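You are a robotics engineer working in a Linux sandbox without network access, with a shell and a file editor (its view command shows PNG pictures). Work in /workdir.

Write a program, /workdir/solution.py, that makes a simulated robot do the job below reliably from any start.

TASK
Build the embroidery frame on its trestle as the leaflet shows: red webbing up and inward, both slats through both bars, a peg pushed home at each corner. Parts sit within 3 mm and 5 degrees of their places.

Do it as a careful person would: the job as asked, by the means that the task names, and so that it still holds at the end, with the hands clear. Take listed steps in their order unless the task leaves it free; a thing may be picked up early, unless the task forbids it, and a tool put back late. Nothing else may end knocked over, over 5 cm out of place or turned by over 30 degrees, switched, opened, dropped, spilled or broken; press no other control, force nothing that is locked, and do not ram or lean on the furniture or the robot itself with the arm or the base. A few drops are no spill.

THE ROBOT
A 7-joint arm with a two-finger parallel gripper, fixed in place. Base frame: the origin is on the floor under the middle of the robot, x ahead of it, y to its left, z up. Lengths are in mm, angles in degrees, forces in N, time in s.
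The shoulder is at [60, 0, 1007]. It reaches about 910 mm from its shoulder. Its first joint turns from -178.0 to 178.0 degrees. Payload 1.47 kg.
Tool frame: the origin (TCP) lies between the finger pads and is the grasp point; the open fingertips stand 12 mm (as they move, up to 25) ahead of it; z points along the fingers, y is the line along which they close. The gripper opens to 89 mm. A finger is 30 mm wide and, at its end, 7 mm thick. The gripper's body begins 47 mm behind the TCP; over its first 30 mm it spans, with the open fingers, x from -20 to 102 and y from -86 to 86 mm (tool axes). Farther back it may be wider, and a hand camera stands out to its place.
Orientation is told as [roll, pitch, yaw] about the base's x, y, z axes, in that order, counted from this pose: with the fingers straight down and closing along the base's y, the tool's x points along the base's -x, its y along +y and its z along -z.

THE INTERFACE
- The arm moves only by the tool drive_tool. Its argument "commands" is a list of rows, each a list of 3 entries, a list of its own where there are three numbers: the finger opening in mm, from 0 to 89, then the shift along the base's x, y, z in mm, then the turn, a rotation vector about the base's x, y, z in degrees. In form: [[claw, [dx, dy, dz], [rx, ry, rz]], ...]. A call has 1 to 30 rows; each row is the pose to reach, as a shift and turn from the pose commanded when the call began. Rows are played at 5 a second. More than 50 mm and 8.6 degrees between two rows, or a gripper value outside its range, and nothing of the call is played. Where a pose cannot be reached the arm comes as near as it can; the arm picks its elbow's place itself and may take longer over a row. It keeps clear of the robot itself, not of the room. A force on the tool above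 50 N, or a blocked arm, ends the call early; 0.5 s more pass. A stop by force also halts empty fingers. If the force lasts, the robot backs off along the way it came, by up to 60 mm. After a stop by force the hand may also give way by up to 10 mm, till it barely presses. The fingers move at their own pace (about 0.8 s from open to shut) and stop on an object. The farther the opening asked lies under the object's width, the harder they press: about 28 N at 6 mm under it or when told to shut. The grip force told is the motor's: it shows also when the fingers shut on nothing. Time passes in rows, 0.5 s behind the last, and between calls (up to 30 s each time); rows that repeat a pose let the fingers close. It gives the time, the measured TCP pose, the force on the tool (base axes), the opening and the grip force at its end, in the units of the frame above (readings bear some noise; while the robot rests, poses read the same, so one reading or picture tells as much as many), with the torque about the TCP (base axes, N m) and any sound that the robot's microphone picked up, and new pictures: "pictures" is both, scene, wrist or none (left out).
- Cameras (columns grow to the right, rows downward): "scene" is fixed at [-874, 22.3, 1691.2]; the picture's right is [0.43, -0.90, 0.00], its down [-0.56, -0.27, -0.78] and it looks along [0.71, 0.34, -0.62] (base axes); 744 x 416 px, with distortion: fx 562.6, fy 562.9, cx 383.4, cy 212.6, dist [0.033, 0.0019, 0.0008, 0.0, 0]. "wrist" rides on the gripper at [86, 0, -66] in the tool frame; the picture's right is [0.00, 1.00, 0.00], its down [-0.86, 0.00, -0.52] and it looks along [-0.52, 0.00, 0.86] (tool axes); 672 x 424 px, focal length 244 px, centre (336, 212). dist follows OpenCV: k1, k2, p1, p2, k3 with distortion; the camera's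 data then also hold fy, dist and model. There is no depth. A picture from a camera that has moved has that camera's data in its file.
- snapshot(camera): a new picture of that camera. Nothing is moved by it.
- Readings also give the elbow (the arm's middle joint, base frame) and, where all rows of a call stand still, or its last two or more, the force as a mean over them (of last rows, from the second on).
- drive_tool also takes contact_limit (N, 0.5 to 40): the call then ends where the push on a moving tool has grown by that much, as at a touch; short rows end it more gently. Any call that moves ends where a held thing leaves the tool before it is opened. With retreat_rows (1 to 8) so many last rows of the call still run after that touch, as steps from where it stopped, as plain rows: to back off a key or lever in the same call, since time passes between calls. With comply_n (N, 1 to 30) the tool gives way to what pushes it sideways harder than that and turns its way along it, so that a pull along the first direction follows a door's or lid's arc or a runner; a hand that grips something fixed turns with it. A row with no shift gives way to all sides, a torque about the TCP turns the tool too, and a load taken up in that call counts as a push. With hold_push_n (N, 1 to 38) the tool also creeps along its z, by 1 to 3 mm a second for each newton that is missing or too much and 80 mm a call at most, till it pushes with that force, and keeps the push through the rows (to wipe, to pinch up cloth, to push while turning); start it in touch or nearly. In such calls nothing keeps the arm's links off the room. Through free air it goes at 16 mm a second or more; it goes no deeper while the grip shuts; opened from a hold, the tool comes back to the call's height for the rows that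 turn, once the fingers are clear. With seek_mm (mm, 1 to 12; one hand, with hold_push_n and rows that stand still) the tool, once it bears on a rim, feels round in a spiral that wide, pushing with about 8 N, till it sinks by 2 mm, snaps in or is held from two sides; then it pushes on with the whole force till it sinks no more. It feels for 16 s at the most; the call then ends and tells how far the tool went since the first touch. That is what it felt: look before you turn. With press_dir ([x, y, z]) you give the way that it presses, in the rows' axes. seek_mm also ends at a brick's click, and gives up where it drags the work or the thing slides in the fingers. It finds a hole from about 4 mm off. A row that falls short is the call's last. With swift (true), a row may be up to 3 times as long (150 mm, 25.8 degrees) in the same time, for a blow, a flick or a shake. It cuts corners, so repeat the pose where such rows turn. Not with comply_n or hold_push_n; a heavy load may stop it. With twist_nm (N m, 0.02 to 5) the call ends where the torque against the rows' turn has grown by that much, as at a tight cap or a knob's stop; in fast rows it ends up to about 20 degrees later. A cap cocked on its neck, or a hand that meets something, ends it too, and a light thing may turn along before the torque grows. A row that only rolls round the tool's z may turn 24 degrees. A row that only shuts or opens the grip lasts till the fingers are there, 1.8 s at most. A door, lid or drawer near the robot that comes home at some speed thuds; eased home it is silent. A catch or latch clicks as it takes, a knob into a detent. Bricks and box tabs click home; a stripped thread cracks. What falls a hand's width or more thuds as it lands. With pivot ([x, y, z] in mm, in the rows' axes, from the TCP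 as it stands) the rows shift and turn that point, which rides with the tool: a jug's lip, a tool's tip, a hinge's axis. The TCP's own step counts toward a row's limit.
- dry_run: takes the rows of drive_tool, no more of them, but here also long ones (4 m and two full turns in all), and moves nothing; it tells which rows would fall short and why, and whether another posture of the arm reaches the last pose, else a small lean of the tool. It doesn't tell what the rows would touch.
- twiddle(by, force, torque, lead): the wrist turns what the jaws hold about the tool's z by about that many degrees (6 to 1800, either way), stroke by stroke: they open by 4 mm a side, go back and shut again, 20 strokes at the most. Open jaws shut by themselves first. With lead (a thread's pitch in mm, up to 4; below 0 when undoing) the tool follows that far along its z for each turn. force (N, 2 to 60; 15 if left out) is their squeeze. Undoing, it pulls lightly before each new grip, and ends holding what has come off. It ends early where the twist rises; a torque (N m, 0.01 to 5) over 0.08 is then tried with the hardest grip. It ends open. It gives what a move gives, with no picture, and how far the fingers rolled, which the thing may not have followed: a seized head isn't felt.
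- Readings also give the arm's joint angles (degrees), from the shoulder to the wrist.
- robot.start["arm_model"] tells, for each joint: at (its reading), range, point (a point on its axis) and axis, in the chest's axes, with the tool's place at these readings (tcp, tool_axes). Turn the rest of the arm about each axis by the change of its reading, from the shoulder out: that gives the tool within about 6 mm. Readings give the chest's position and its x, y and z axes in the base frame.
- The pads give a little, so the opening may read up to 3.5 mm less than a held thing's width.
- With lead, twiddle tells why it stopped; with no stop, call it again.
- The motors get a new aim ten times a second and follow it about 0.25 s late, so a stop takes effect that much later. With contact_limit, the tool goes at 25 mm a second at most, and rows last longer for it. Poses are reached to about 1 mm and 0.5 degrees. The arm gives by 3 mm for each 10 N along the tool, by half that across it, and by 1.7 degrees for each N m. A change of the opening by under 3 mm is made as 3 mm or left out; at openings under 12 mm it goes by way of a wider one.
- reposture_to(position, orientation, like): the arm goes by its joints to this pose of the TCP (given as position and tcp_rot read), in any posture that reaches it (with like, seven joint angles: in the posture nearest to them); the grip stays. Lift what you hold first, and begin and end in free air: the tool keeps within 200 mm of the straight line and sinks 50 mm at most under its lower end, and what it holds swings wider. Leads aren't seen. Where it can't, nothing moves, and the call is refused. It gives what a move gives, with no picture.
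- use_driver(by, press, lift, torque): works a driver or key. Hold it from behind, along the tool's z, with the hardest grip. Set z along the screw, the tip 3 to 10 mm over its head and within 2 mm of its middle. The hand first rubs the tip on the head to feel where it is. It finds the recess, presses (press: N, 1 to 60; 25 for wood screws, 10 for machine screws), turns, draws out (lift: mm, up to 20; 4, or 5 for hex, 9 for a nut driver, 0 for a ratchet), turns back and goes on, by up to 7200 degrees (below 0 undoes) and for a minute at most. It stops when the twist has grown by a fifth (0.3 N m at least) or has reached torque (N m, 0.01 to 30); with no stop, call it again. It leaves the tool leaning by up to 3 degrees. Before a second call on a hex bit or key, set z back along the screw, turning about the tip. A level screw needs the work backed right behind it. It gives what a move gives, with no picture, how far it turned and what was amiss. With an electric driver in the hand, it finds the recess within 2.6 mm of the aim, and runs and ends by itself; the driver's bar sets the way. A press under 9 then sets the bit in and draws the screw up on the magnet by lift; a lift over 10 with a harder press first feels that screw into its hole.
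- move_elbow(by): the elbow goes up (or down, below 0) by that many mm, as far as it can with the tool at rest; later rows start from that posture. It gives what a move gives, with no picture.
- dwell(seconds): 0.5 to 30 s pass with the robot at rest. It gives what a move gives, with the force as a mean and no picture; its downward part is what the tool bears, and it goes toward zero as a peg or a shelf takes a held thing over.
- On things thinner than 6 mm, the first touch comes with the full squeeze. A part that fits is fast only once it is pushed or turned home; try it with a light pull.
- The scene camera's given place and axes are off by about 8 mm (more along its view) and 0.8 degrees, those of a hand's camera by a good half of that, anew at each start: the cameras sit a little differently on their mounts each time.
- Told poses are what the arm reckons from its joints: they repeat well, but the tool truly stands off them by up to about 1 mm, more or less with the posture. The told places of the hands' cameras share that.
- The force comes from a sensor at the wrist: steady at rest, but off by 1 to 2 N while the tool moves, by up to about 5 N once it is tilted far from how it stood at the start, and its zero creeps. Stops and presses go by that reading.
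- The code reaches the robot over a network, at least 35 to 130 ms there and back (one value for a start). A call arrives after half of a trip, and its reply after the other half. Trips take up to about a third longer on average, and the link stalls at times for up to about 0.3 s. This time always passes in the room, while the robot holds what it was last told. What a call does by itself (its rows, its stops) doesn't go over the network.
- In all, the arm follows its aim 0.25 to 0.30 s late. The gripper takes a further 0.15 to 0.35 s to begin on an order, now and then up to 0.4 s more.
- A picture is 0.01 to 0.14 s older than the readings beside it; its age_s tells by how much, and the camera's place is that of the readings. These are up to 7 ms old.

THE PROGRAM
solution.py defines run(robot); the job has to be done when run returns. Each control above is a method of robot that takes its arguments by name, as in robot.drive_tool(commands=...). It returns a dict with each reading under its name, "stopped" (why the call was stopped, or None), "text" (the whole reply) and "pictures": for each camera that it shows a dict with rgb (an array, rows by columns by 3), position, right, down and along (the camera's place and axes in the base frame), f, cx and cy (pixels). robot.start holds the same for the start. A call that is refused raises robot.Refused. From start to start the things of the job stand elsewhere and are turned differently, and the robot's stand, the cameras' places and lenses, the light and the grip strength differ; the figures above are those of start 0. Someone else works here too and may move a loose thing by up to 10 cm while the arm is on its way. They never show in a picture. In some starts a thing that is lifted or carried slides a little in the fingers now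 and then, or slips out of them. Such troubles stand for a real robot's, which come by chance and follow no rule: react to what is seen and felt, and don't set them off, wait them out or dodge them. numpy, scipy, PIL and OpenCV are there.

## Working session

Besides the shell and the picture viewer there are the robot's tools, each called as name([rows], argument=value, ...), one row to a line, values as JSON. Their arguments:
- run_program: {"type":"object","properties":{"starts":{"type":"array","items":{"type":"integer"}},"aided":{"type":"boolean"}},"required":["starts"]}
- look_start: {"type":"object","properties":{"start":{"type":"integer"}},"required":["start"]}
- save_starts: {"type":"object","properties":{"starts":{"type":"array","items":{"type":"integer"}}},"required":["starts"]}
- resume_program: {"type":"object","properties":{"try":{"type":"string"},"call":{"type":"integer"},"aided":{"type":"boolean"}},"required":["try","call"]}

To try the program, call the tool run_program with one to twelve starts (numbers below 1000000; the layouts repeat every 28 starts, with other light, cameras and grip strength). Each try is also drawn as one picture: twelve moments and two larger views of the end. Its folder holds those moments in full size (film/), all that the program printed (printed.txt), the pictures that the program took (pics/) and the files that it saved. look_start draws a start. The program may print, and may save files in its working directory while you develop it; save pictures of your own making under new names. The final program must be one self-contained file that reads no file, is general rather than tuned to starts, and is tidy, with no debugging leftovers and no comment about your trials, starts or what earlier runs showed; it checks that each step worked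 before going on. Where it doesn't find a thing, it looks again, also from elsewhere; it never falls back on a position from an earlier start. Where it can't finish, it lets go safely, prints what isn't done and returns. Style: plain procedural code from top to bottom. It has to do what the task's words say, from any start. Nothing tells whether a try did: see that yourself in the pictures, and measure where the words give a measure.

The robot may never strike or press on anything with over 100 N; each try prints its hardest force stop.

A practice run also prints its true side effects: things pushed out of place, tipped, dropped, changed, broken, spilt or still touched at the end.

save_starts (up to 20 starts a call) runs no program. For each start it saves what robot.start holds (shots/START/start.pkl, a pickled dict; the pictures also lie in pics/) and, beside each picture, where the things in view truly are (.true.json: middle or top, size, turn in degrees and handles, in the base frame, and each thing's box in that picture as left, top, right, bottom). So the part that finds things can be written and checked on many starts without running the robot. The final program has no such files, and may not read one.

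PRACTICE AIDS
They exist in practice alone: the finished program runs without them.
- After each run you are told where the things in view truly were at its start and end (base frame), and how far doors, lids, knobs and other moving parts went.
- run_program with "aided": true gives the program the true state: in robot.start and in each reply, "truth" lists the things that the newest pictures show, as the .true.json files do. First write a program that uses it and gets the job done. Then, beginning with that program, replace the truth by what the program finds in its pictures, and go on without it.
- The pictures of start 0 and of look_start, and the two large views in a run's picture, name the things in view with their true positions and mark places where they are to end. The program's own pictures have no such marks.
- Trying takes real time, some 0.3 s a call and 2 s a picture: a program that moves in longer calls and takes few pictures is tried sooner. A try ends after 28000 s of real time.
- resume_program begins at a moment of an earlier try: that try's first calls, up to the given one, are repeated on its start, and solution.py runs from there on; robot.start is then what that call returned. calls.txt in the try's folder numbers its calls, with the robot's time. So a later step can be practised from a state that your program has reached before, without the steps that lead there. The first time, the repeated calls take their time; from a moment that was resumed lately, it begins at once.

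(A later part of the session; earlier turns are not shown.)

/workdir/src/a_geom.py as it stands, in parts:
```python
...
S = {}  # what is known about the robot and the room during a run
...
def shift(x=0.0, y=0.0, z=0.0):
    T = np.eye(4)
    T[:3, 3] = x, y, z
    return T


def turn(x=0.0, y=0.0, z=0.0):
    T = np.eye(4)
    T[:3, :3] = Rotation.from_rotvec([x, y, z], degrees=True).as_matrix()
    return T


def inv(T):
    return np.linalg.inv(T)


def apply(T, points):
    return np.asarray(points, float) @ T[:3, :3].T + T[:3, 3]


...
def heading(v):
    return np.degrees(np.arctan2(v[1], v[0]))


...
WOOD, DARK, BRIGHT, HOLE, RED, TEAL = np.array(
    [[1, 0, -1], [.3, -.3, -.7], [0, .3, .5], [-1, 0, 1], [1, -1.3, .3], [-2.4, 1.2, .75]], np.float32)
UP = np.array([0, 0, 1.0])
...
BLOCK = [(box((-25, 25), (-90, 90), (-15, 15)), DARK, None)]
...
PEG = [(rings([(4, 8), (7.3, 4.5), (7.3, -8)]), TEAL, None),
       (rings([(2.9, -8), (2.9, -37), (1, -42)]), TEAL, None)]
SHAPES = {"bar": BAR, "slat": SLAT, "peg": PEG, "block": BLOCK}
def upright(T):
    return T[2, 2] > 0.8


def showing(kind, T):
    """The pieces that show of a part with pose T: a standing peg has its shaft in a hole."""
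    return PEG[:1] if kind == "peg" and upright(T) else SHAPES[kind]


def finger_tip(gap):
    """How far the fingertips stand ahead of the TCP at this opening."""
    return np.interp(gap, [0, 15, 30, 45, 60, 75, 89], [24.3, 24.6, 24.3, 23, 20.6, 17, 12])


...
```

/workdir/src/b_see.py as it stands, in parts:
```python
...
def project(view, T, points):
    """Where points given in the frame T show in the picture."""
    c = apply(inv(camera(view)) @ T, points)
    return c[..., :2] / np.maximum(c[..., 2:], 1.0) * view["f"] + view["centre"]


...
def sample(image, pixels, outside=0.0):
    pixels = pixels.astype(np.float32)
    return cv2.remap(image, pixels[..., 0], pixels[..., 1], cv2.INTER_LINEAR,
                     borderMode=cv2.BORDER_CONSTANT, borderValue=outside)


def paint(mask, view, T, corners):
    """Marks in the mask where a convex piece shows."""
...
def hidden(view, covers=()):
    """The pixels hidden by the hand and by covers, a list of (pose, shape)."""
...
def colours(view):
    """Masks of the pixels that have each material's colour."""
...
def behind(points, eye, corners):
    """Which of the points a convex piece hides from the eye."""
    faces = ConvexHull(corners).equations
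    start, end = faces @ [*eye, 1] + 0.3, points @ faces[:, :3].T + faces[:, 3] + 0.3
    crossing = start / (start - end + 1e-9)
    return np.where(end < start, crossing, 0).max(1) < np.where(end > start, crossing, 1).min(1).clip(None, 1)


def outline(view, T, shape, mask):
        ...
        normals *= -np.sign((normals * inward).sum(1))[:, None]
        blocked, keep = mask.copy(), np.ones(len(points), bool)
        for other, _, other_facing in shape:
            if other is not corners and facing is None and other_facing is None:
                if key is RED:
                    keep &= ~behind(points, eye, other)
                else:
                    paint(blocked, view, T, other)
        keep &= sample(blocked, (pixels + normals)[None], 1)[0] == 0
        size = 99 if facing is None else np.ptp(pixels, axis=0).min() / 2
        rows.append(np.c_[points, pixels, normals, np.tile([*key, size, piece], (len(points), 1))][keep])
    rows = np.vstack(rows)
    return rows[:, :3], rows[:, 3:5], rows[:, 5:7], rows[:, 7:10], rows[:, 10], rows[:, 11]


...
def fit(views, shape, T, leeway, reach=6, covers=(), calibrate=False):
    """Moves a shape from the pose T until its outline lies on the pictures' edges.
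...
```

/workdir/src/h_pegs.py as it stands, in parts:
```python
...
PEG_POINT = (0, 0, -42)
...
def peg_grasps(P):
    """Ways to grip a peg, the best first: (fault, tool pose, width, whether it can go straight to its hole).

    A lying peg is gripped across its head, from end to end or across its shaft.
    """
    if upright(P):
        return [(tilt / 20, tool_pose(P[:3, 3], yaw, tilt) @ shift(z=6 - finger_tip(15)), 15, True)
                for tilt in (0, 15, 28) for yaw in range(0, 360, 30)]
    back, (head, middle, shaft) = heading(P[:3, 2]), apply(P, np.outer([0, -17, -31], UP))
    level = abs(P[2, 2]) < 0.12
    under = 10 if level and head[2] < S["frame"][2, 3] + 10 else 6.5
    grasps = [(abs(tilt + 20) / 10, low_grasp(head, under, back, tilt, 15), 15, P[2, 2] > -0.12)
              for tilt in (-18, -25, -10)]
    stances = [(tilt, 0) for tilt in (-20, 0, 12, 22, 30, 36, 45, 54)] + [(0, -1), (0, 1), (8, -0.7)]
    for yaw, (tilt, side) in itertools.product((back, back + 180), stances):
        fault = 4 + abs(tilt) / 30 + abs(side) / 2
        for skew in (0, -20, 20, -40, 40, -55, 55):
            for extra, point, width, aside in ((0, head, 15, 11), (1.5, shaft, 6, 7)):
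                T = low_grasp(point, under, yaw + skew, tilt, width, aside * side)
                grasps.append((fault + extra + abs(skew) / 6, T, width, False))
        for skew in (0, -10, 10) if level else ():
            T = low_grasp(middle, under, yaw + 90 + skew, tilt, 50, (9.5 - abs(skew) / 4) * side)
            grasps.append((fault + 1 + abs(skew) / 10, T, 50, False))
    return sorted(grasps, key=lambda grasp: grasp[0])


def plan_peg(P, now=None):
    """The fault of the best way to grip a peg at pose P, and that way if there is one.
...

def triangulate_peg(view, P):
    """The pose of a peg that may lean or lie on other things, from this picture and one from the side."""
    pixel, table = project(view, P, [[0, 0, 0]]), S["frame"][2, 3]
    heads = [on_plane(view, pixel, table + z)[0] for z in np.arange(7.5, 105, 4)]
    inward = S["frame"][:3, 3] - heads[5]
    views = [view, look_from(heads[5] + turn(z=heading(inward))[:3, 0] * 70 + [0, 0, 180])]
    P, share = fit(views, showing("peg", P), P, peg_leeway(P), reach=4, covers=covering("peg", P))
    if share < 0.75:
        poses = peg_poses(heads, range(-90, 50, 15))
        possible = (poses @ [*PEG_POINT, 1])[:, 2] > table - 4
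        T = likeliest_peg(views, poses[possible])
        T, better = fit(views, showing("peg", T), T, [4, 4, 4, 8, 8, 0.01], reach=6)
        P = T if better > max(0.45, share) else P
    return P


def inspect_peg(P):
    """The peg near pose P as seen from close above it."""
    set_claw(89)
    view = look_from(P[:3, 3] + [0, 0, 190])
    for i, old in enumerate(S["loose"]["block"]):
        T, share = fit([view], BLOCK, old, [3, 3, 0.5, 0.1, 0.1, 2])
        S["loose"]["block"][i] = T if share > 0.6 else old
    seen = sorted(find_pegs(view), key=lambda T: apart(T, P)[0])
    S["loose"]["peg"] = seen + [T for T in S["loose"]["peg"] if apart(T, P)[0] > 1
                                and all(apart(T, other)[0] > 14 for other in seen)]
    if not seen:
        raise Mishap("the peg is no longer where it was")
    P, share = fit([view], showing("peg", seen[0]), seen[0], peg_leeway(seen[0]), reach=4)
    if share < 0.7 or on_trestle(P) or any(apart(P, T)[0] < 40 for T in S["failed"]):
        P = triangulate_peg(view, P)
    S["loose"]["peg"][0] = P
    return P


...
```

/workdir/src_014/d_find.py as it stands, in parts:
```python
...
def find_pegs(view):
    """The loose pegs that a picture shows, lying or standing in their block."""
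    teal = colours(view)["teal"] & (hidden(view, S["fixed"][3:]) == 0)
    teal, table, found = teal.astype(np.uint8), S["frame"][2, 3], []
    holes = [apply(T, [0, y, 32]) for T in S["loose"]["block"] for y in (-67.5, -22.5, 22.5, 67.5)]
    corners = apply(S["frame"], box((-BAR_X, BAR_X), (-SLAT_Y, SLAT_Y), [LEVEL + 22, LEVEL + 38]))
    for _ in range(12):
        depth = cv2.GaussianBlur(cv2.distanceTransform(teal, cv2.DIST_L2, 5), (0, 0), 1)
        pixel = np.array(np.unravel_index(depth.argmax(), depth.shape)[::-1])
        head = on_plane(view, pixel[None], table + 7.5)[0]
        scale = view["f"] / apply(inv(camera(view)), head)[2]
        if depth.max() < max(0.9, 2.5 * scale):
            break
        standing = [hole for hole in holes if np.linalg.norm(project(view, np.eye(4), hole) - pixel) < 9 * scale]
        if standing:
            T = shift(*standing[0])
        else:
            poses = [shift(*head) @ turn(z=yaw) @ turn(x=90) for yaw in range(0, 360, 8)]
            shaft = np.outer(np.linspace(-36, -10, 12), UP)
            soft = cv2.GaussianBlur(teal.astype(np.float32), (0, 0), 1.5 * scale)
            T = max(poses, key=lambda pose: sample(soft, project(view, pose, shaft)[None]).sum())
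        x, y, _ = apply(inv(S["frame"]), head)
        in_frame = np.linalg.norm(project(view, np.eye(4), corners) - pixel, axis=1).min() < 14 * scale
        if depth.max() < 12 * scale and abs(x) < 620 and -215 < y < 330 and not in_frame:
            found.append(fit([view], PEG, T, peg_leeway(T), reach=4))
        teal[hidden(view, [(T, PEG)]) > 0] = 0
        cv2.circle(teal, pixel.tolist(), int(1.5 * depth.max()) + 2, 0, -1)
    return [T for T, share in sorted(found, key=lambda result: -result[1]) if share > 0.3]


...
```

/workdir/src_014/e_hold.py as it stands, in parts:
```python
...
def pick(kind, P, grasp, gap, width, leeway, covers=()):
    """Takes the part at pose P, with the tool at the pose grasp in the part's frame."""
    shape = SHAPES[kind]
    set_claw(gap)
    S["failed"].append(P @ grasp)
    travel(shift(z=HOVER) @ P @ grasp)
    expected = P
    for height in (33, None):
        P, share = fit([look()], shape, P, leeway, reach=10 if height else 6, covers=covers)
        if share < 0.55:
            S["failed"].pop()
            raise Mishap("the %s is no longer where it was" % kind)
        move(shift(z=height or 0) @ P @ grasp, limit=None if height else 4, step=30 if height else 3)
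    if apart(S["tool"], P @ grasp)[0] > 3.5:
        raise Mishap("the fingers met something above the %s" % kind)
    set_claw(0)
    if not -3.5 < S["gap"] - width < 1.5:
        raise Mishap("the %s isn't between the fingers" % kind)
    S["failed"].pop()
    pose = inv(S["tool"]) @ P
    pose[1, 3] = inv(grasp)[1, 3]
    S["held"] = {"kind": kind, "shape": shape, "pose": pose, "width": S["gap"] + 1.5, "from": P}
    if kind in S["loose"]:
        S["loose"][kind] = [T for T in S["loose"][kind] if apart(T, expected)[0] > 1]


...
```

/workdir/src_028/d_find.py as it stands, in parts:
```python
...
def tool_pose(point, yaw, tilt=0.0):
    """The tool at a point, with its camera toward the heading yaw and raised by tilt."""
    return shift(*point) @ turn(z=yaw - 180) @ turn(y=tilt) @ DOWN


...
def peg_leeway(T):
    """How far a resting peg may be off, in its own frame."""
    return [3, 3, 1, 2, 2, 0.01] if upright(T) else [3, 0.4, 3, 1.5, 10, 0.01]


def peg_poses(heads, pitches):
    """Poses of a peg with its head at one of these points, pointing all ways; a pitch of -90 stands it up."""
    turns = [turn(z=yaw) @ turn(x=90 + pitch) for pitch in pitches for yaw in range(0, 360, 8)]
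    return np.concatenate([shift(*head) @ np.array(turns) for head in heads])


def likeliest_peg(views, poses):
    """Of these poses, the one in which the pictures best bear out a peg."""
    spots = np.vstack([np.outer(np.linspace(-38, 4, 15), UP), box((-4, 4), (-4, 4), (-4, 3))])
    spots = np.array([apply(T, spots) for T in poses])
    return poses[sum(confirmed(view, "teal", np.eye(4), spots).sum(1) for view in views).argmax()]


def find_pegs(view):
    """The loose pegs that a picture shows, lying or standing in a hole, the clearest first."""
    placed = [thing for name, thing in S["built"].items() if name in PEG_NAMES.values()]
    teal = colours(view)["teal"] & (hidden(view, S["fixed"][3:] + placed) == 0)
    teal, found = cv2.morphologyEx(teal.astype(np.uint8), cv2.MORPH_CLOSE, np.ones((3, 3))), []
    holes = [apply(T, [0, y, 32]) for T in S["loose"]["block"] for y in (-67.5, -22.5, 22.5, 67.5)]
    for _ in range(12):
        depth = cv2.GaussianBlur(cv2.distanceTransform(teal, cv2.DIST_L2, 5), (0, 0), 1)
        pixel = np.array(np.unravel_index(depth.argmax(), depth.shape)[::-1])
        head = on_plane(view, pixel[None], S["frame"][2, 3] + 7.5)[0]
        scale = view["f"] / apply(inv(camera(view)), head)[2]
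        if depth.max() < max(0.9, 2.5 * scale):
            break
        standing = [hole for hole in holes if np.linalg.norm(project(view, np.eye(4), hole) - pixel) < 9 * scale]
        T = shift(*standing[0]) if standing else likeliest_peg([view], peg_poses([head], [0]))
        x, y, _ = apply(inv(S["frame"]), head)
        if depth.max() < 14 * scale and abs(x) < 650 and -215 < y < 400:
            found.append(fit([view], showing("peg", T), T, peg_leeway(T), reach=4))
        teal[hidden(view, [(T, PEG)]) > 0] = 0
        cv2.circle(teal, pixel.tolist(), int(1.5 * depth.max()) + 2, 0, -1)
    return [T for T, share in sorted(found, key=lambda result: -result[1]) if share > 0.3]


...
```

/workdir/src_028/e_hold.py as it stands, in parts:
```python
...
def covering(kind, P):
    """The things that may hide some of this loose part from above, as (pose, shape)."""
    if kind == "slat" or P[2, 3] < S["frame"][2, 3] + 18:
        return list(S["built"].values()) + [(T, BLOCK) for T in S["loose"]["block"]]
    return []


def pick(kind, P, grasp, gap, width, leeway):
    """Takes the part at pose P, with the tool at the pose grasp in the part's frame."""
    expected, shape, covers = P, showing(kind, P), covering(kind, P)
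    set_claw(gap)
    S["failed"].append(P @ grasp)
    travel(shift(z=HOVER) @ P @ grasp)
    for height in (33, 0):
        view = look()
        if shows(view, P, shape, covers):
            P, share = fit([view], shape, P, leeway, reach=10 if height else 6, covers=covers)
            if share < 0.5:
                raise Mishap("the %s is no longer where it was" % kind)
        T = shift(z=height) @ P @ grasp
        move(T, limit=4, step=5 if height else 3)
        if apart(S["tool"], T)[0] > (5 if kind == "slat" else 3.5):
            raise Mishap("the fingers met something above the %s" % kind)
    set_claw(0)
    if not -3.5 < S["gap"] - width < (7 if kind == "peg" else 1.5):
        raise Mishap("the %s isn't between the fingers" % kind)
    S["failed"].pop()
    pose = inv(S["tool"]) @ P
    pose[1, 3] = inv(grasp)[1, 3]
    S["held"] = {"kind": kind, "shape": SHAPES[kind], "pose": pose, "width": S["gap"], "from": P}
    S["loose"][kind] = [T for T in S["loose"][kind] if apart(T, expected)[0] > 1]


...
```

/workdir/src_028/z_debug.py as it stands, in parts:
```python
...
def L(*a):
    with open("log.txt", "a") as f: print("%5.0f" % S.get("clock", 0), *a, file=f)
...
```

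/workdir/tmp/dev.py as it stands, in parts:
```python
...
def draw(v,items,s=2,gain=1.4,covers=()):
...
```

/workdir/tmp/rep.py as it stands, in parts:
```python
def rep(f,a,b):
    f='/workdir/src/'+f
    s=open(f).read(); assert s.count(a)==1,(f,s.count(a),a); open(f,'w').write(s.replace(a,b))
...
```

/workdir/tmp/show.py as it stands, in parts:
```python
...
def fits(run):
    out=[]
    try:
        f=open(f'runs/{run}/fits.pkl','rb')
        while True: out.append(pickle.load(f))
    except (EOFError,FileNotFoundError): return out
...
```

```bash
cd /workdir && grep -n "showing\|upright(" src/[a-y]_*.py && python3 - <<'E'
exec(open('/workdir/tmp/rep.py').read())
rep('a_geom.py','''def showing(kind, T):
    """The pieces that show of a part with pose T: a standing peg has its shaft in a hole."""
    return PEG[:1] if kind == "peg" and upright(T) else SHAPES[kind]


''','')
rep('b_see.py','''        keep &= sample(blocked, (pixels + normals)[None], 1)[0] == 0
''','''        if key is TEAL:  # a peg may stand in a hole, or lean on something
            for P, solid in [(P, BLOCK) for P in S["loose"]["block"]] + list(S["built"].values()):
                if solid is not PEG:
                    keep &= ~behind(points, eye, apply(inv(T) @ P, solid[0][0]))
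        keep &= sample(blocked, (pixels + normals)[None], 1)[0] == 0
''')
rep('d_find.py','fit([view], showing("peg", T), T,','fit([view], PEG, T,')
rep('e_hold.py','expected, shape, covers = P, showing(kind, P), covering(kind, P)','expected, shape, covers = P, SHAPES[kind], covering(kind, P)')
rep('e_hold.py','"shape": SHAPES[kind], "pose"','"shape": shape, "pose"')
rep('h_pegs.py','fit(views, showing("peg", P), P,','fit(views, PEG, P,')
rep('h_pegs.py','fit(views, showing("peg", T), T,','fit(views, PEG, T,')
rep('h_pegs.py','fit([view], showing("peg", seen[0]), seen[0],','fit([view], PEG, seen[0],')
rep('h_pegs.py','''    if upright(P):
        return [(tilt / 20, tool_pose(P[:3, 3], yaw, tilt) @ shift(z=6 - finger_tip(15)), 15, True)
                for tilt in (0, 15, 28) for yaw in range(0, 360, 30)]
    back, (head, middle, shaft) = heading(P[:3, 2]), apply(P, np.outer([0, -17, -31], UP))
''','''    back, (head, middle, shaft) = heading(P[:3, 2]), apply(P, np.outer([0, -17, -31], UP))
    if upright(P):
        grasps = []
        for tilt, yaw in itertools.product((0, 15, -15, 28), range(0, 360, 30)):
            T = tool_pose(head, back + yaw, tilt) @ shift(z=6 - finger_tip(15))
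            # The fingers should close square to the peg, and the camera see it from the side.
            x, y, z = (inv(T) @ P)[:3, 2]
            grasps.append((abs(tilt) / 20 + 15 * abs(y) + max(0, heading([-z, x]) - 5) / 8, T, 15, True))
        return sorted(grasps, key=lambda grasp: grasp[0])
''')
E
cat > tmp/t6.py <<'E'
exec(open('/workdir/tmp/dev.py').read())
def load(run,i):
    d=pickle.load(open('/workdir/runs/%s/v%03d.pkl'%(run,i),'rb'))
    S.update(d.pop('S')); d['rgb']=d['rgb'].astype(np.float32)/125; d['id']=i
    d['raw']=np.clip(d['rgb'][...,::-1]*125,0,255).astype(np.uint8)
    S['built']={n:(T,SHAPES[n.split()[-1]]) for n,(T,_) in S['built'].items()}
    return d
ims=[]
for a,b,c in ((61,62,63),(76,77,78)):
    v3=load('030_start27',c); v2=load('030_start27',b); v1=load('030_start27',a)
    look_from=lambda *x: v2
    for P in find_pegs(v1):
        P,sh=fit([v1],PEG,P,peg_leeway(P),reach=4)
        T=triangulate_peg(v1,P); L=inv(S['frame'])@T
        print(a,'first %.2f'%sh,L[:3,3],'lean %.0f toward %.0f'%(np.degrees(np.arccos(L[2,2])),heading(L[:3,2])),'point z %.1f'%(L@[0,0,-42,1])[2],'share %.2f'%fit([v1,v2],PEG,T,[1,1,1,1,1,.01],reach=2)[1], 'middle',(T@[0,0,-17,1])[:3])
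        for v in (v1,v2):
            u=project(v,T,[0,0,-15]).astype(int); im=draw(v,[(T,PEG)],4); im=cv2.copyMakeBorder(im,200,200,200,200,0); ims.append(im[u[1]*4:u[1]*4+400,u[0]*4:u[0]*4+400])
        f,plan=plan_peg(T); print('   plan %.1f'%f, plan and (plan[1:], (inv(plan[0]))[:3,2]))
    print([(t['middle']) for t in S['truth'] if 'peg' in str(t.get('name',t))][:6] if 'truth' in S else '')
ims=[cv2.resize(i,(400,400)) for i in ims if i.size]
cv2.imwrite('tmp/a.png',np.hstack(ims[:6]))
E
python3 tmp/t6.py
```

```text
src/a_geom.py:108:def upright(T):
src/a_geom.py:112:def showing(kind, T):
src/a_geom.py:114:    return PEG[:1] if kind == "peg" and upright(T) else SHAPES[kind]
src/d_find.py:178:    return [3, 3, 1, 2, 2, 0.01] if upright(T) else [3, 0.4, 3, 1.5, 10, 0.01]
src/d_find.py:211:            found.append(fit([view], showing("peg", T), T, peg_leeway(T), reach=4))
src/e_hold.py:39:    expected, shape, covers = P, showing(kind, P), covering(kind, P)
src/h_pegs.py:26:    if upright(P):
src/h_pegs.py:68:    P, share = fit(views, showing("peg", P), P, peg_leeway(P), reach=4, covers=covering("peg", P))
src/h_pegs.py:73:        T, better = fit(views, showing("peg", T), T, [4, 4, 4, 8, 8, 0.01], reach=6)
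src/h_pegs.py:90:    P, share = fit([view], showing("peg", seen[0]), seen[0], peg_leeway(seen[0]), reach=4)
src/h_pegs.py:254:        if not upright(P):
61 first 0.74 [ 382.43 -158.42   40.86] lean 38 toward 128 point z 7.5 share 0.81 middle [438.51 269.39 767.23]
   plan 0.3 ((27, 15, np.True_), array([ 0.33, -0.  , -0.94]))
61 first 0.46 [355.13 -78.64  38.37] lean 5 toward -35 point z -3.5 share 0.93 middle [403.69 358.25 761.35]
   plan 0.2 ((27, 15, True), array([-0.09, -0.  , -1.  ]))Traceback (most recent call last):
  File "/workdir/tmp/t6.py", line 19, in <module>
    print([(t['middle']) for t in S['truth'] if 'peg' in str(t.get('name',t))][:6] if 'truth' in S else '')
            ~^^^^^^^^^^
KeyError: 'middle'
```

View /workdir/tmp/a.png

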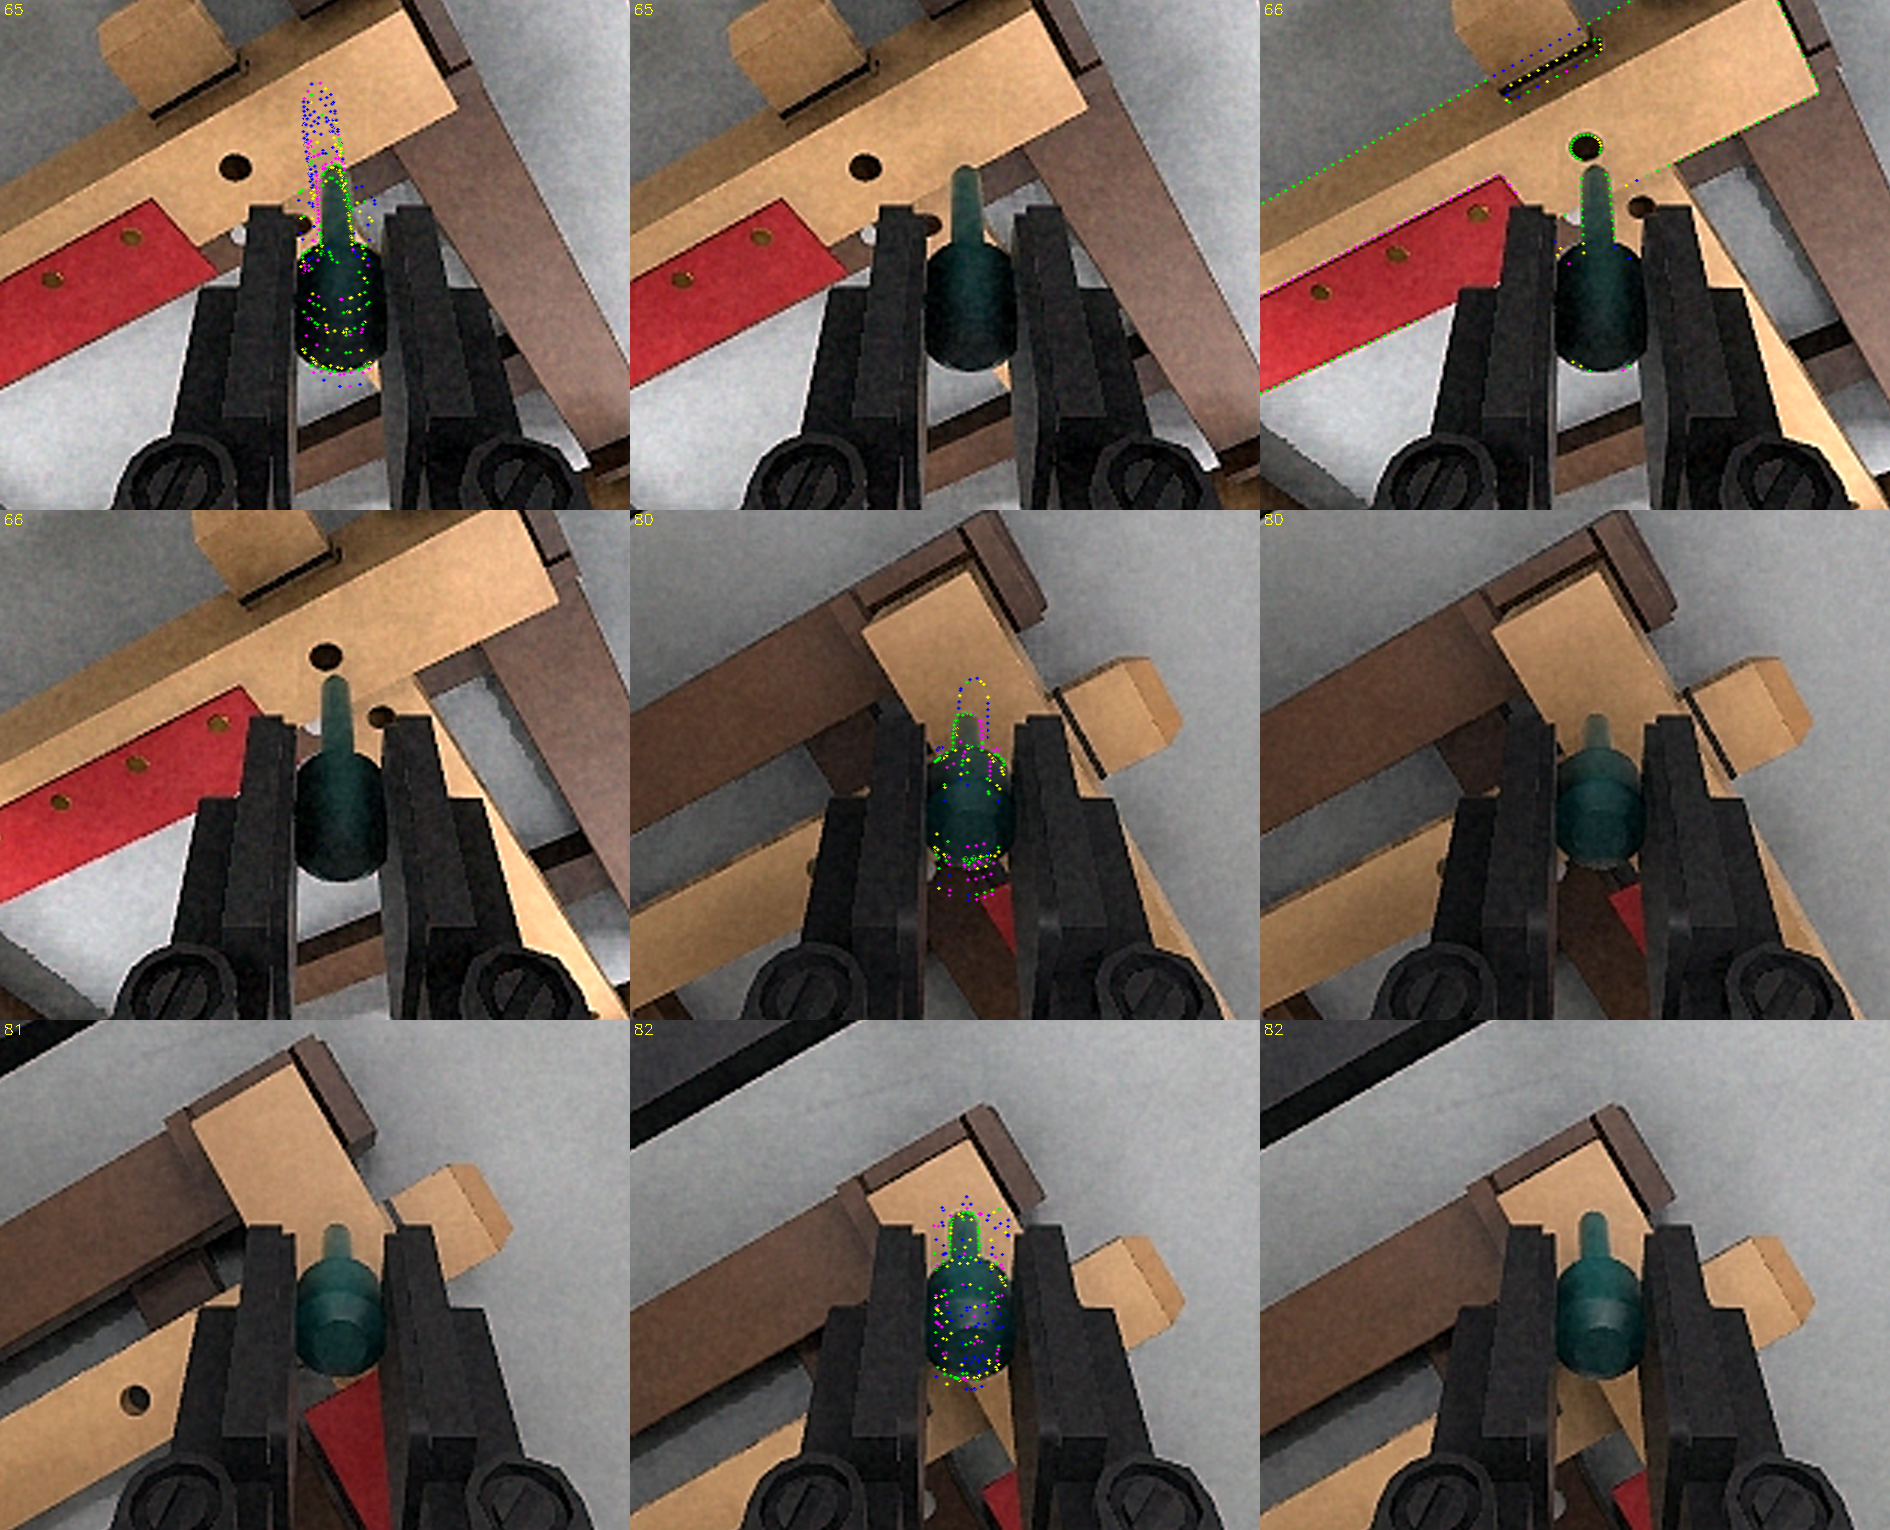

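```bash
cd /workdir && sed -i "s/^    print(\[(t\['middle'\]).*/    print([t for t in S['truth'] if 'corner peg' in str(t) and 'block' not in str(t)][-1:])/" tmp/t6.py && python3 tmp/t6.py | cut -c1-400
```

```text
61 first 0.74 [ 382.43 -158.42   40.86] lean 38 toward 128 point z 7.5 share 0.81 middle [438.51 269.39 767.23]
   plan 0.3 ((27, 15, np.True_), array([ 0.33, -0.  , -0.94]))
61 first 0.46 [355.13 -78.64  38.37] lean 5 toward -35 point z -3.5 share 0.93 middle [403.69 358.25 761.35]
   plan 0.2 ((27, 15, True), array([-0.09, -0.  , -1.  ]))
[{'name': 'corner peg', 'centre': [-60.0, 536.0, 793.0], 'size': [15.0, 15.0, 50.0], 'yaw': -60.0, 'tilt': 0, 'foot_top_z': [768.0, 818.0]}]
76 first 0.37 [ 387.64 -160.14   40.77] lean 19 toward 166 point z 1.0 share 0.88 middle [442.74 274.53 764.55]
   plan 0.0 ((27, 15, True), array([-0.32,  0.  , -0.95]))
[{'name': 'corner peg', 'centre': [-60.0, 536.0, 793.0], 'size': [15.0, 15.0, 50.0], 'yaw': -60.0, 'tilt': 0, 'foot_top_z': [768.0, 818.0]}]
```

View /workdir/tmp/a.png

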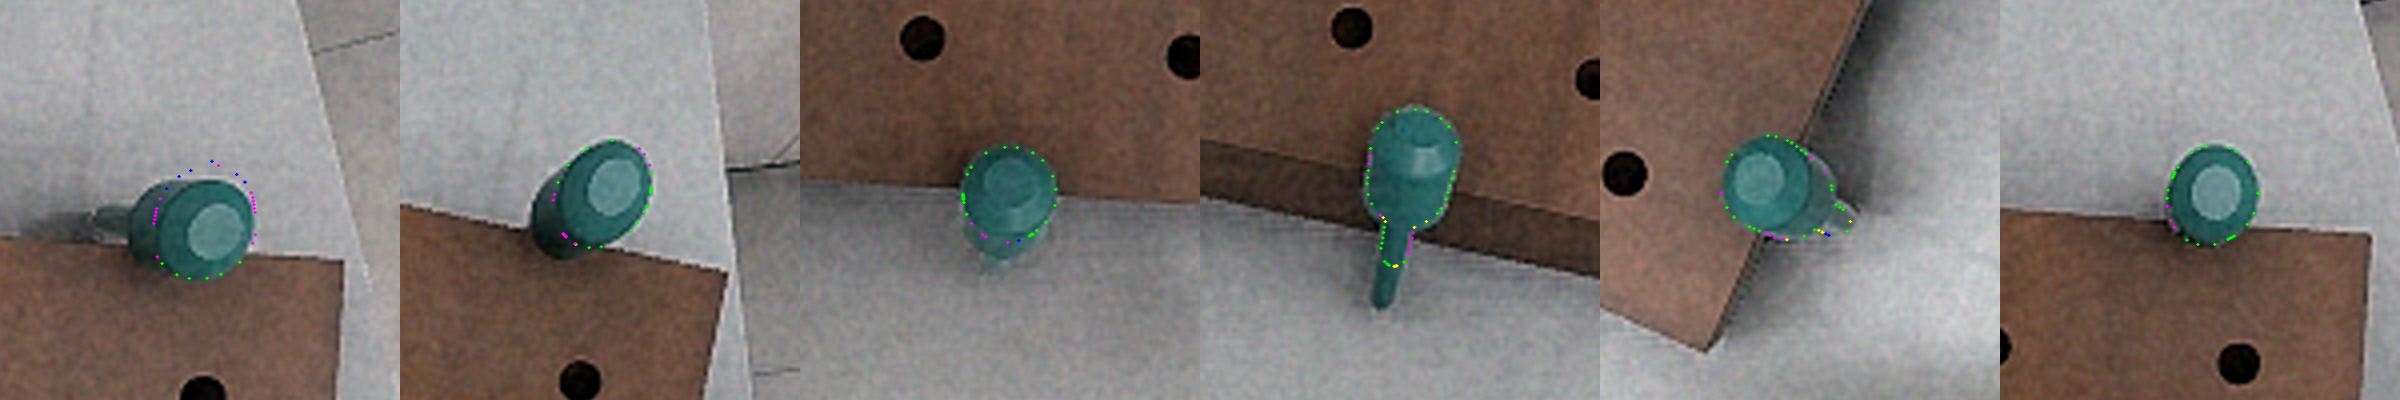

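```bash
cd /workdir && python3 - <<'E'
import pickle
for i in (7,61,76):
    S=pickle.load(open('runs/030_start27/v%03d.pkl'%i,'rb'))['S']
    for t in S['truth']:
        if t['name']=='corner peg' and t['centre'][2]<780: print(i,t)
E
```

```text
7 {'name': 'corner peg', 'centre': [437.0, 278.0, 764.0], 'size': [15.0, 15.0, 50.0], 'yaw': -54.0, 'tilt': 19, 'foot_top_z': [737.0, 791.0]}
7 {'name': 'corner peg', 'centre': [399.0, 360.0, 764.0], 'size': [15.0, 15.0, 50.0], 'yaw': 91.0, 'tilt': 19, 'foot_top_z': [737.0, 791.0]}
7 {'name': 'corner peg', 'centre': [526.0, 472.0, 747.0], 'size': [15.0, 15.0, 50.0], 'yaw': 138.0, 'tilt': 90, 'foot_top_z': [740.0, 755.0]}
7 {'name': 'corner peg', 'centre': [422.0, 489.0, 747.0], 'size': [15.0, 15.0, 50.0], 'yaw': -116.0, 'tilt': 90, 'foot_top_z': [740.0, 755.0]}
61 {'name': 'corner peg', 'centre': [437.0, 278.0, 764.0], 'size': [15.0, 15.0, 50.0], 'yaw': -54.0, 'tilt': 19, 'foot_top_z': [737.0, 791.0]}
61 {'name': 'corner peg', 'centre': [399.0, 360.0, 764.0], 'size': [15.0, 15.0, 50.0], 'yaw': 91.0, 'tilt': 19, 'foot_top_z': [737.0, 791.0]}
76 {'name': 'corner peg', 'centre': [443.0, 275.0, 764.0], 'size': [15.0, 15.0, 50.0], 'yaw': -56.0, 'tilt': 19, 'foot_top_z': [737.0, 791.0]}
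```

```bash
cd /workdir && python3 - <<'E'
exec(open('/workdir/tmp/rep.py').read())
rep('h_pegs.py','''        poses = peg_poses(heads, range(-90, 50, 15))
        possible = (poses @ [*PEG_POINT, 1])[:, 2] > table - 4
        T = likeliest_peg(views, poses[possible])
        T, better = fit(views, PEG, T, [4, 4, 4, 8, 8, 0.01], reach=6)
''','''        fits = []
        for pitch in range(-90, 50, 15):
            poses = peg_poses(heads, pitch)
            T = likeliest_peg(views, poses[(poses @ [*PEG_POINT, 1])[:, 2] > table - 4])
            fits.append(fit(views, PEG, T, [4, 4, 4, 8, 8, 0.01], reach=6))
        T, better = max(fits, key=lambda result: teal_covered(views, result[0]) * (0.5 + result[1]))
''')
rep('h_pegs.py','''def triangulate_peg(view, P):''','''def teal_covered(views, T):
    """How many more pixels of the pegs' colour than of others a peg with pose T covers in the pictures."""
    total = 0
    for view in views:
        mask = np.zeros(view["rgb"].shape[:2], np.uint8)
        for corners, _, _ in PEG:
            paint(mask, view, T, corners)
        total += (2 * colours(view)["teal"][mask > hidden(view)] - 1).sum()
    return total


def triangulate_peg(view, P):''')
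rep('d_find.py','''def peg_poses(heads, pitches):''','''def peg_poses(heads, pitch):''')
rep('d_find.py','for pitch in pitches for yaw','for yaw')
rep('d_find.py','peg_poses([head], [0])','peg_poses([head], 0)')
E
cat > tmp/t7.py <<'E'
exec(open('/workdir/tmp/dev.py').read())
import re
def load(run,i):
    d=pickle.load(open('/workdir/runs/%s/v%03d.pkl'%(run,i),'rb'))
    S.update(d.pop('S')); d['rgb']=d['rgb'].astype(np.float32)/125; d['id']=i
    S['built']={n:(T,SHAPES[n.split()[-1]]) for n,(T,_) in S['built'].items()}
    return d
def err(T):
    m=(T@[0,0,-17,1])[:3]; ts=[t for t in S['truth'] if t['name']=='corner peg']
    if not ts: return 'no truth'
    t=min(ts,key=lambda t:np.linalg.norm(m-t['centre']))
    return '%4.1f mm %3.0f deg (tilt %d)'%(np.linalg.norm(m-t['centre']),np.degrees(np.arccos(T[2,2]))-t['tilt'],t['tilt'])
for d in sorted(glob.glob('runs/02[1-8]_start*')+glob.glob('runs/03?_start*')):
    run=os.path.basename(d); looks=[]
    if not os.path.exists(d+'/log.txt'): continue
    for line in open(d+'/log.txt'):
        m=re.match(r'\s*(\d+) look (\d+)',line)
        if m: looks.append(int(m[2]))
        m=re.match(r'\s*(\d+)\s+triangulated \[(.*?)\] \[(.*?)\]',line)
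        if m and os.path.exists('runs/%s/v%03d.pkl'%(run,looks[-1])):
            a,b=[np.array(x.split(),float) for x in (m[2],m[3])]
            v1=load(run,looks[-2]); v2=load(run,looks[-1]); look_from=lambda *x: v2
            P=S['frame']@shift(*a[:3])@turn(*a[3:]); old=S['frame']@shift(*b[:3])@turn(*b[3:])
            t=time.time(); T=triangulate_peg(v1,P)
            print(run,m[1],'old',err(old),'| new',err(T),'%.1fs'%(time.time()-t))
E
python3 tmp/t7.py
```

```text
021_start34 829 old  0.6 mm   0 deg (tilt 90) | new  0.6 mm   0 deg (tilt 90) 0.1s
021_start34 863 old  0.5 mm   0 deg (tilt 90) | new  0.5 mm   0 deg (tilt 90) 0.1s
021_start34 896 old  0.6 mm   0 deg (tilt 90) | new  0.6 mm   0 deg (tilt 90) 0.1s
021_start34 927 old  0.5 mm   0 deg (tilt 90) | new  0.5 mm   0 deg (tilt 90) 0.1s
021_start34 960 old  0.6 mm   0 deg (tilt 90) | new  0.7 mm  -0 deg (tilt 90) 0.0s
021_start34 991 old  0.5 mm   0 deg (tilt 90) | new  0.6 mm   0 deg (tilt 90) 0.0s
021_start34 1023 old  0.6 mm   0 deg (tilt 90) | new  0.6 mm   0 deg (tilt 90) 0.0s
021_start34 1054 old  0.6 mm   0 deg (tilt 90) | new  0.6 mm   0 deg (tilt 90) 0.0s
021_start34 1085 old  0.6 mm   0 deg (tilt 90) | new  0.6 mm  -0 deg (tilt 90) 0.0s
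021_start34 1117 old  0.5 mm   0 deg (tilt 90) | new  0.5 mm   0 deg (tilt 90) 0.0s
021_start34 1151 old  0.5 mm   0 deg (tilt 90) | new  0.5 mm   0 deg (tilt 90) 0.1s
021_start34 1178 old  0.7 mm  -0 deg (tilt 90) | new  0.7 mm  -0 deg (tilt 90) 0.1s
022_start34 844 old 28.6 mm  31 deg (tilt 59) | new 28.6 mm  31 deg (tilt 59) 0.7s
022_start34 901 old 16.3 mm -41 deg (tilt 59) | new 30.8 mm  31 deg (tilt 59) 0.7s
022_start34 929 old  6.8 mm  31 deg (tilt 59) | new  6.8 mm  31 deg (tilt 59) 0.0s
022_start34 986 old 15.7 mm  31 deg (tilt 59) | new 17.6 mm -56 deg (tilt 59) 0.7s
022_start34 1045 old 14.1 mm -45 deg (tilt 59) | new 15.5 mm -57 deg (tilt 59) 0.8s
022_start34 1074 old 15.9 mm  31 deg (tilt 59) | new 15.8 mm  31 deg (tilt 59) 0.6s
022_start34 1103 old 30.6 mm  31 deg (tilt 59) | new 30.7 mm  31 deg (tilt 59) 0.6s
022_start34 1133 old 16.0 mm  31 deg (tilt 59) | new 15.9 mm  31 deg (tilt 59) 0.6s
022_start34 1218 old 15.8 mm  31 deg (tilt 59) | new 15.7 mm  31 deg (tilt 59) 0.6s
023_start28 703 old  0.7 mm  -0 deg (tilt 90) | new  0.7 mm   0 deg (tilt 90) 0.0s
023_start28 731 old  0.7 mm  -0 deg (tilt 90) | new  0.7 mm  -0 deg (tilt 90) 0.0s
023_start28 773 old  1.0 mm   0 deg (tilt 90) | new  0.9 mm   0 deg (tilt 90) 0.0s
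023_start28 796 old  1.0 mm  -0 deg (tilt 90) | new  1.1 mm   0 deg (tilt 90) 0.0s
023_start28 820 old  0.5 mm  -0 deg (tilt 90) | new  0.6 mm  -0 deg (tilt 90) 0.0s
023_start28 842 old  0.9 mm   0 deg (tilt 90) | new  0.9 mm   0 deg (tilt 90) 0.0s
023_start28 865 old  0.8 mm  -0 deg (tilt 90) | new  0.8 mm   0 deg (tilt 90) 0.0s
023_start28 888 old  0.9 mm  -0 deg (tilt 90) | new  0.9 mm   0 deg (tilt 90) 0.0s
023_start28 909 old  0.9 mm   0 deg (tilt 90) | new  0.9 mm   0 deg (tilt 90) 0.0s
023_start28 930 old  1.0 mm   1 deg (tilt 90) | new  0.9 mm   1 deg (tilt 90) 0.0s
023_start28 951 old  1.0 mm   0 deg (tilt 90) | new  1.1 mm   0 deg (tilt 90) 0.0s
023_start29 500 old  1.1 mm  -0 deg (tilt 90) | new  1.1 mm  -0 deg (tilt 90) 0.0s
023_start29 536 old  0.8 mm  -0 deg (tilt 90) | new  0.8 mm  -0 deg (tilt 90) 0.0s
023_start29 576 old  0.7 mm   0 deg (tilt 90) | new  0.7 mm   0 deg (tilt 90) 0.1s
023_start29 607 old  0.8 mm   0 deg (tilt 90) | new  0.8 mm   0 deg (tilt 90) 0.0s
023_start29 644 old  0.9 mm   0 deg (tilt 90) | new  0.9 mm   0 deg (tilt 90) 0.0s
023_start29 675 old  1.0 mm  -0 deg (tilt 90) | new  0.9 mm  -0 deg (tilt 90) 0.0s
023_start29 706 old  1.0 mm   0 deg (tilt 90) | new  1.0 mm   0 deg (tilt 90) 0.0s
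023_start29 736 old  1.0 mm   0 deg (tilt 90) | new  1.0 mm   0 deg (tilt 90) 0.0s
023_start29 773 old  1.0 mm   0 deg (tilt 90) | new  1.0 mm   0 deg (tilt 90) 0.1s
023_start29 805 old  1.1 mm   0 deg (tilt 90) | new  1.1 mm   0 deg (tilt 90) 0.0s
023_start29 842 old  0.9 mm   0 deg (tilt 90) | new  0.9 mm   0 deg (tilt 90) 0.0s
023_start29 869 old  1.1 mm   0 deg (tilt 90) | new  1.0 mm   0 deg (tilt 90) 0.0s
023_start32 588 old  1.8 mm  -1 deg (tilt 90) | new  1.7 mm  -1 deg (tilt 90) 0.0s
023_start42 450 old  1.0 mm   0 deg (tilt 90) | new  1.0 mm   0 deg (tilt 90) 0.0s
024_start28 718 old  0.6 mm   0 deg (tilt 90) | new  0.6 mm   0 deg (tilt 90) 0.0s
024_start28 745 old  0.5 mm   0 deg (tilt 90) | new  0.5 mm   0 deg (tilt 90) 0.0s
024_start28 771 old  0.4 mm   0 deg (tilt 90) | new  0.4 mm   0 deg (tilt 90) 0.0s
024_start28 798 old  0.8 mm  -0 deg (tilt 90) | new  0.7 mm  -0 deg (tilt 90) 0.0s
024_start28 824 old  0.5 mm   0 deg (tilt 90) | new  0.5 mm   0 deg (tilt 90) 0.0s
024_start28 851 old  0.7 mm  -0 deg (tilt 90) | new  0.7 mm  -0 deg (tilt 90) 0.0s
024_start28 878 old  0.5 mm   0 deg (tilt 90) | new  0.6 mm   0 deg (tilt 90) 0.0s
024_start28 906 old  0.5 mm   0 deg (tilt 90) | new  0.5 mm   0 deg (tilt 90) 0.0s
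024_start28 934 old  0.4 mm   1 deg (tilt 90) | new  0.4 mm   1 deg (tilt 90) 0.0s
024_start28 964 old  0.6 mm   0 deg (tilt 90) | new  0.6 mm   0 deg (tilt 90) 0.0s
024_start28 992 old  0.5 mm   0 deg (tilt 90) | new  0.5 mm   0 deg (tilt 90) 0.0s
025_start31 308 old  1.1 mm  -0 deg (tilt 90) | new  1.1 mm  -0 deg (tilt 90) 0.0s
025_start31 618 old  1.6 mm   2 deg (tilt 110) | new  6.3 mm -20 deg (tilt 110) 0.0s
027_start47 854 old  0.7 mm   0 deg (tilt 90) | new  0.7 mm   0 deg (tilt 90) 0.0s
027_start47 973 old  1.1 mm  -1 deg (tilt 90) | new  1.2 mm  -1 deg (tilt 90) 0.0s
030_start27 448 old  5.7 mm -14 deg (tilt 19) | new  0.3 mm   1 deg (tilt 19) 0.7s
030_start27 543 old  1.2 mm   0 deg (tilt 19) | new  0.8 mm  -0 deg (tilt 19) 0.7s
030_start27 641 old  0.8 mm   0 deg (tilt 90) | new  0.8 mm   0 deg (tilt 90) 0.6s
```

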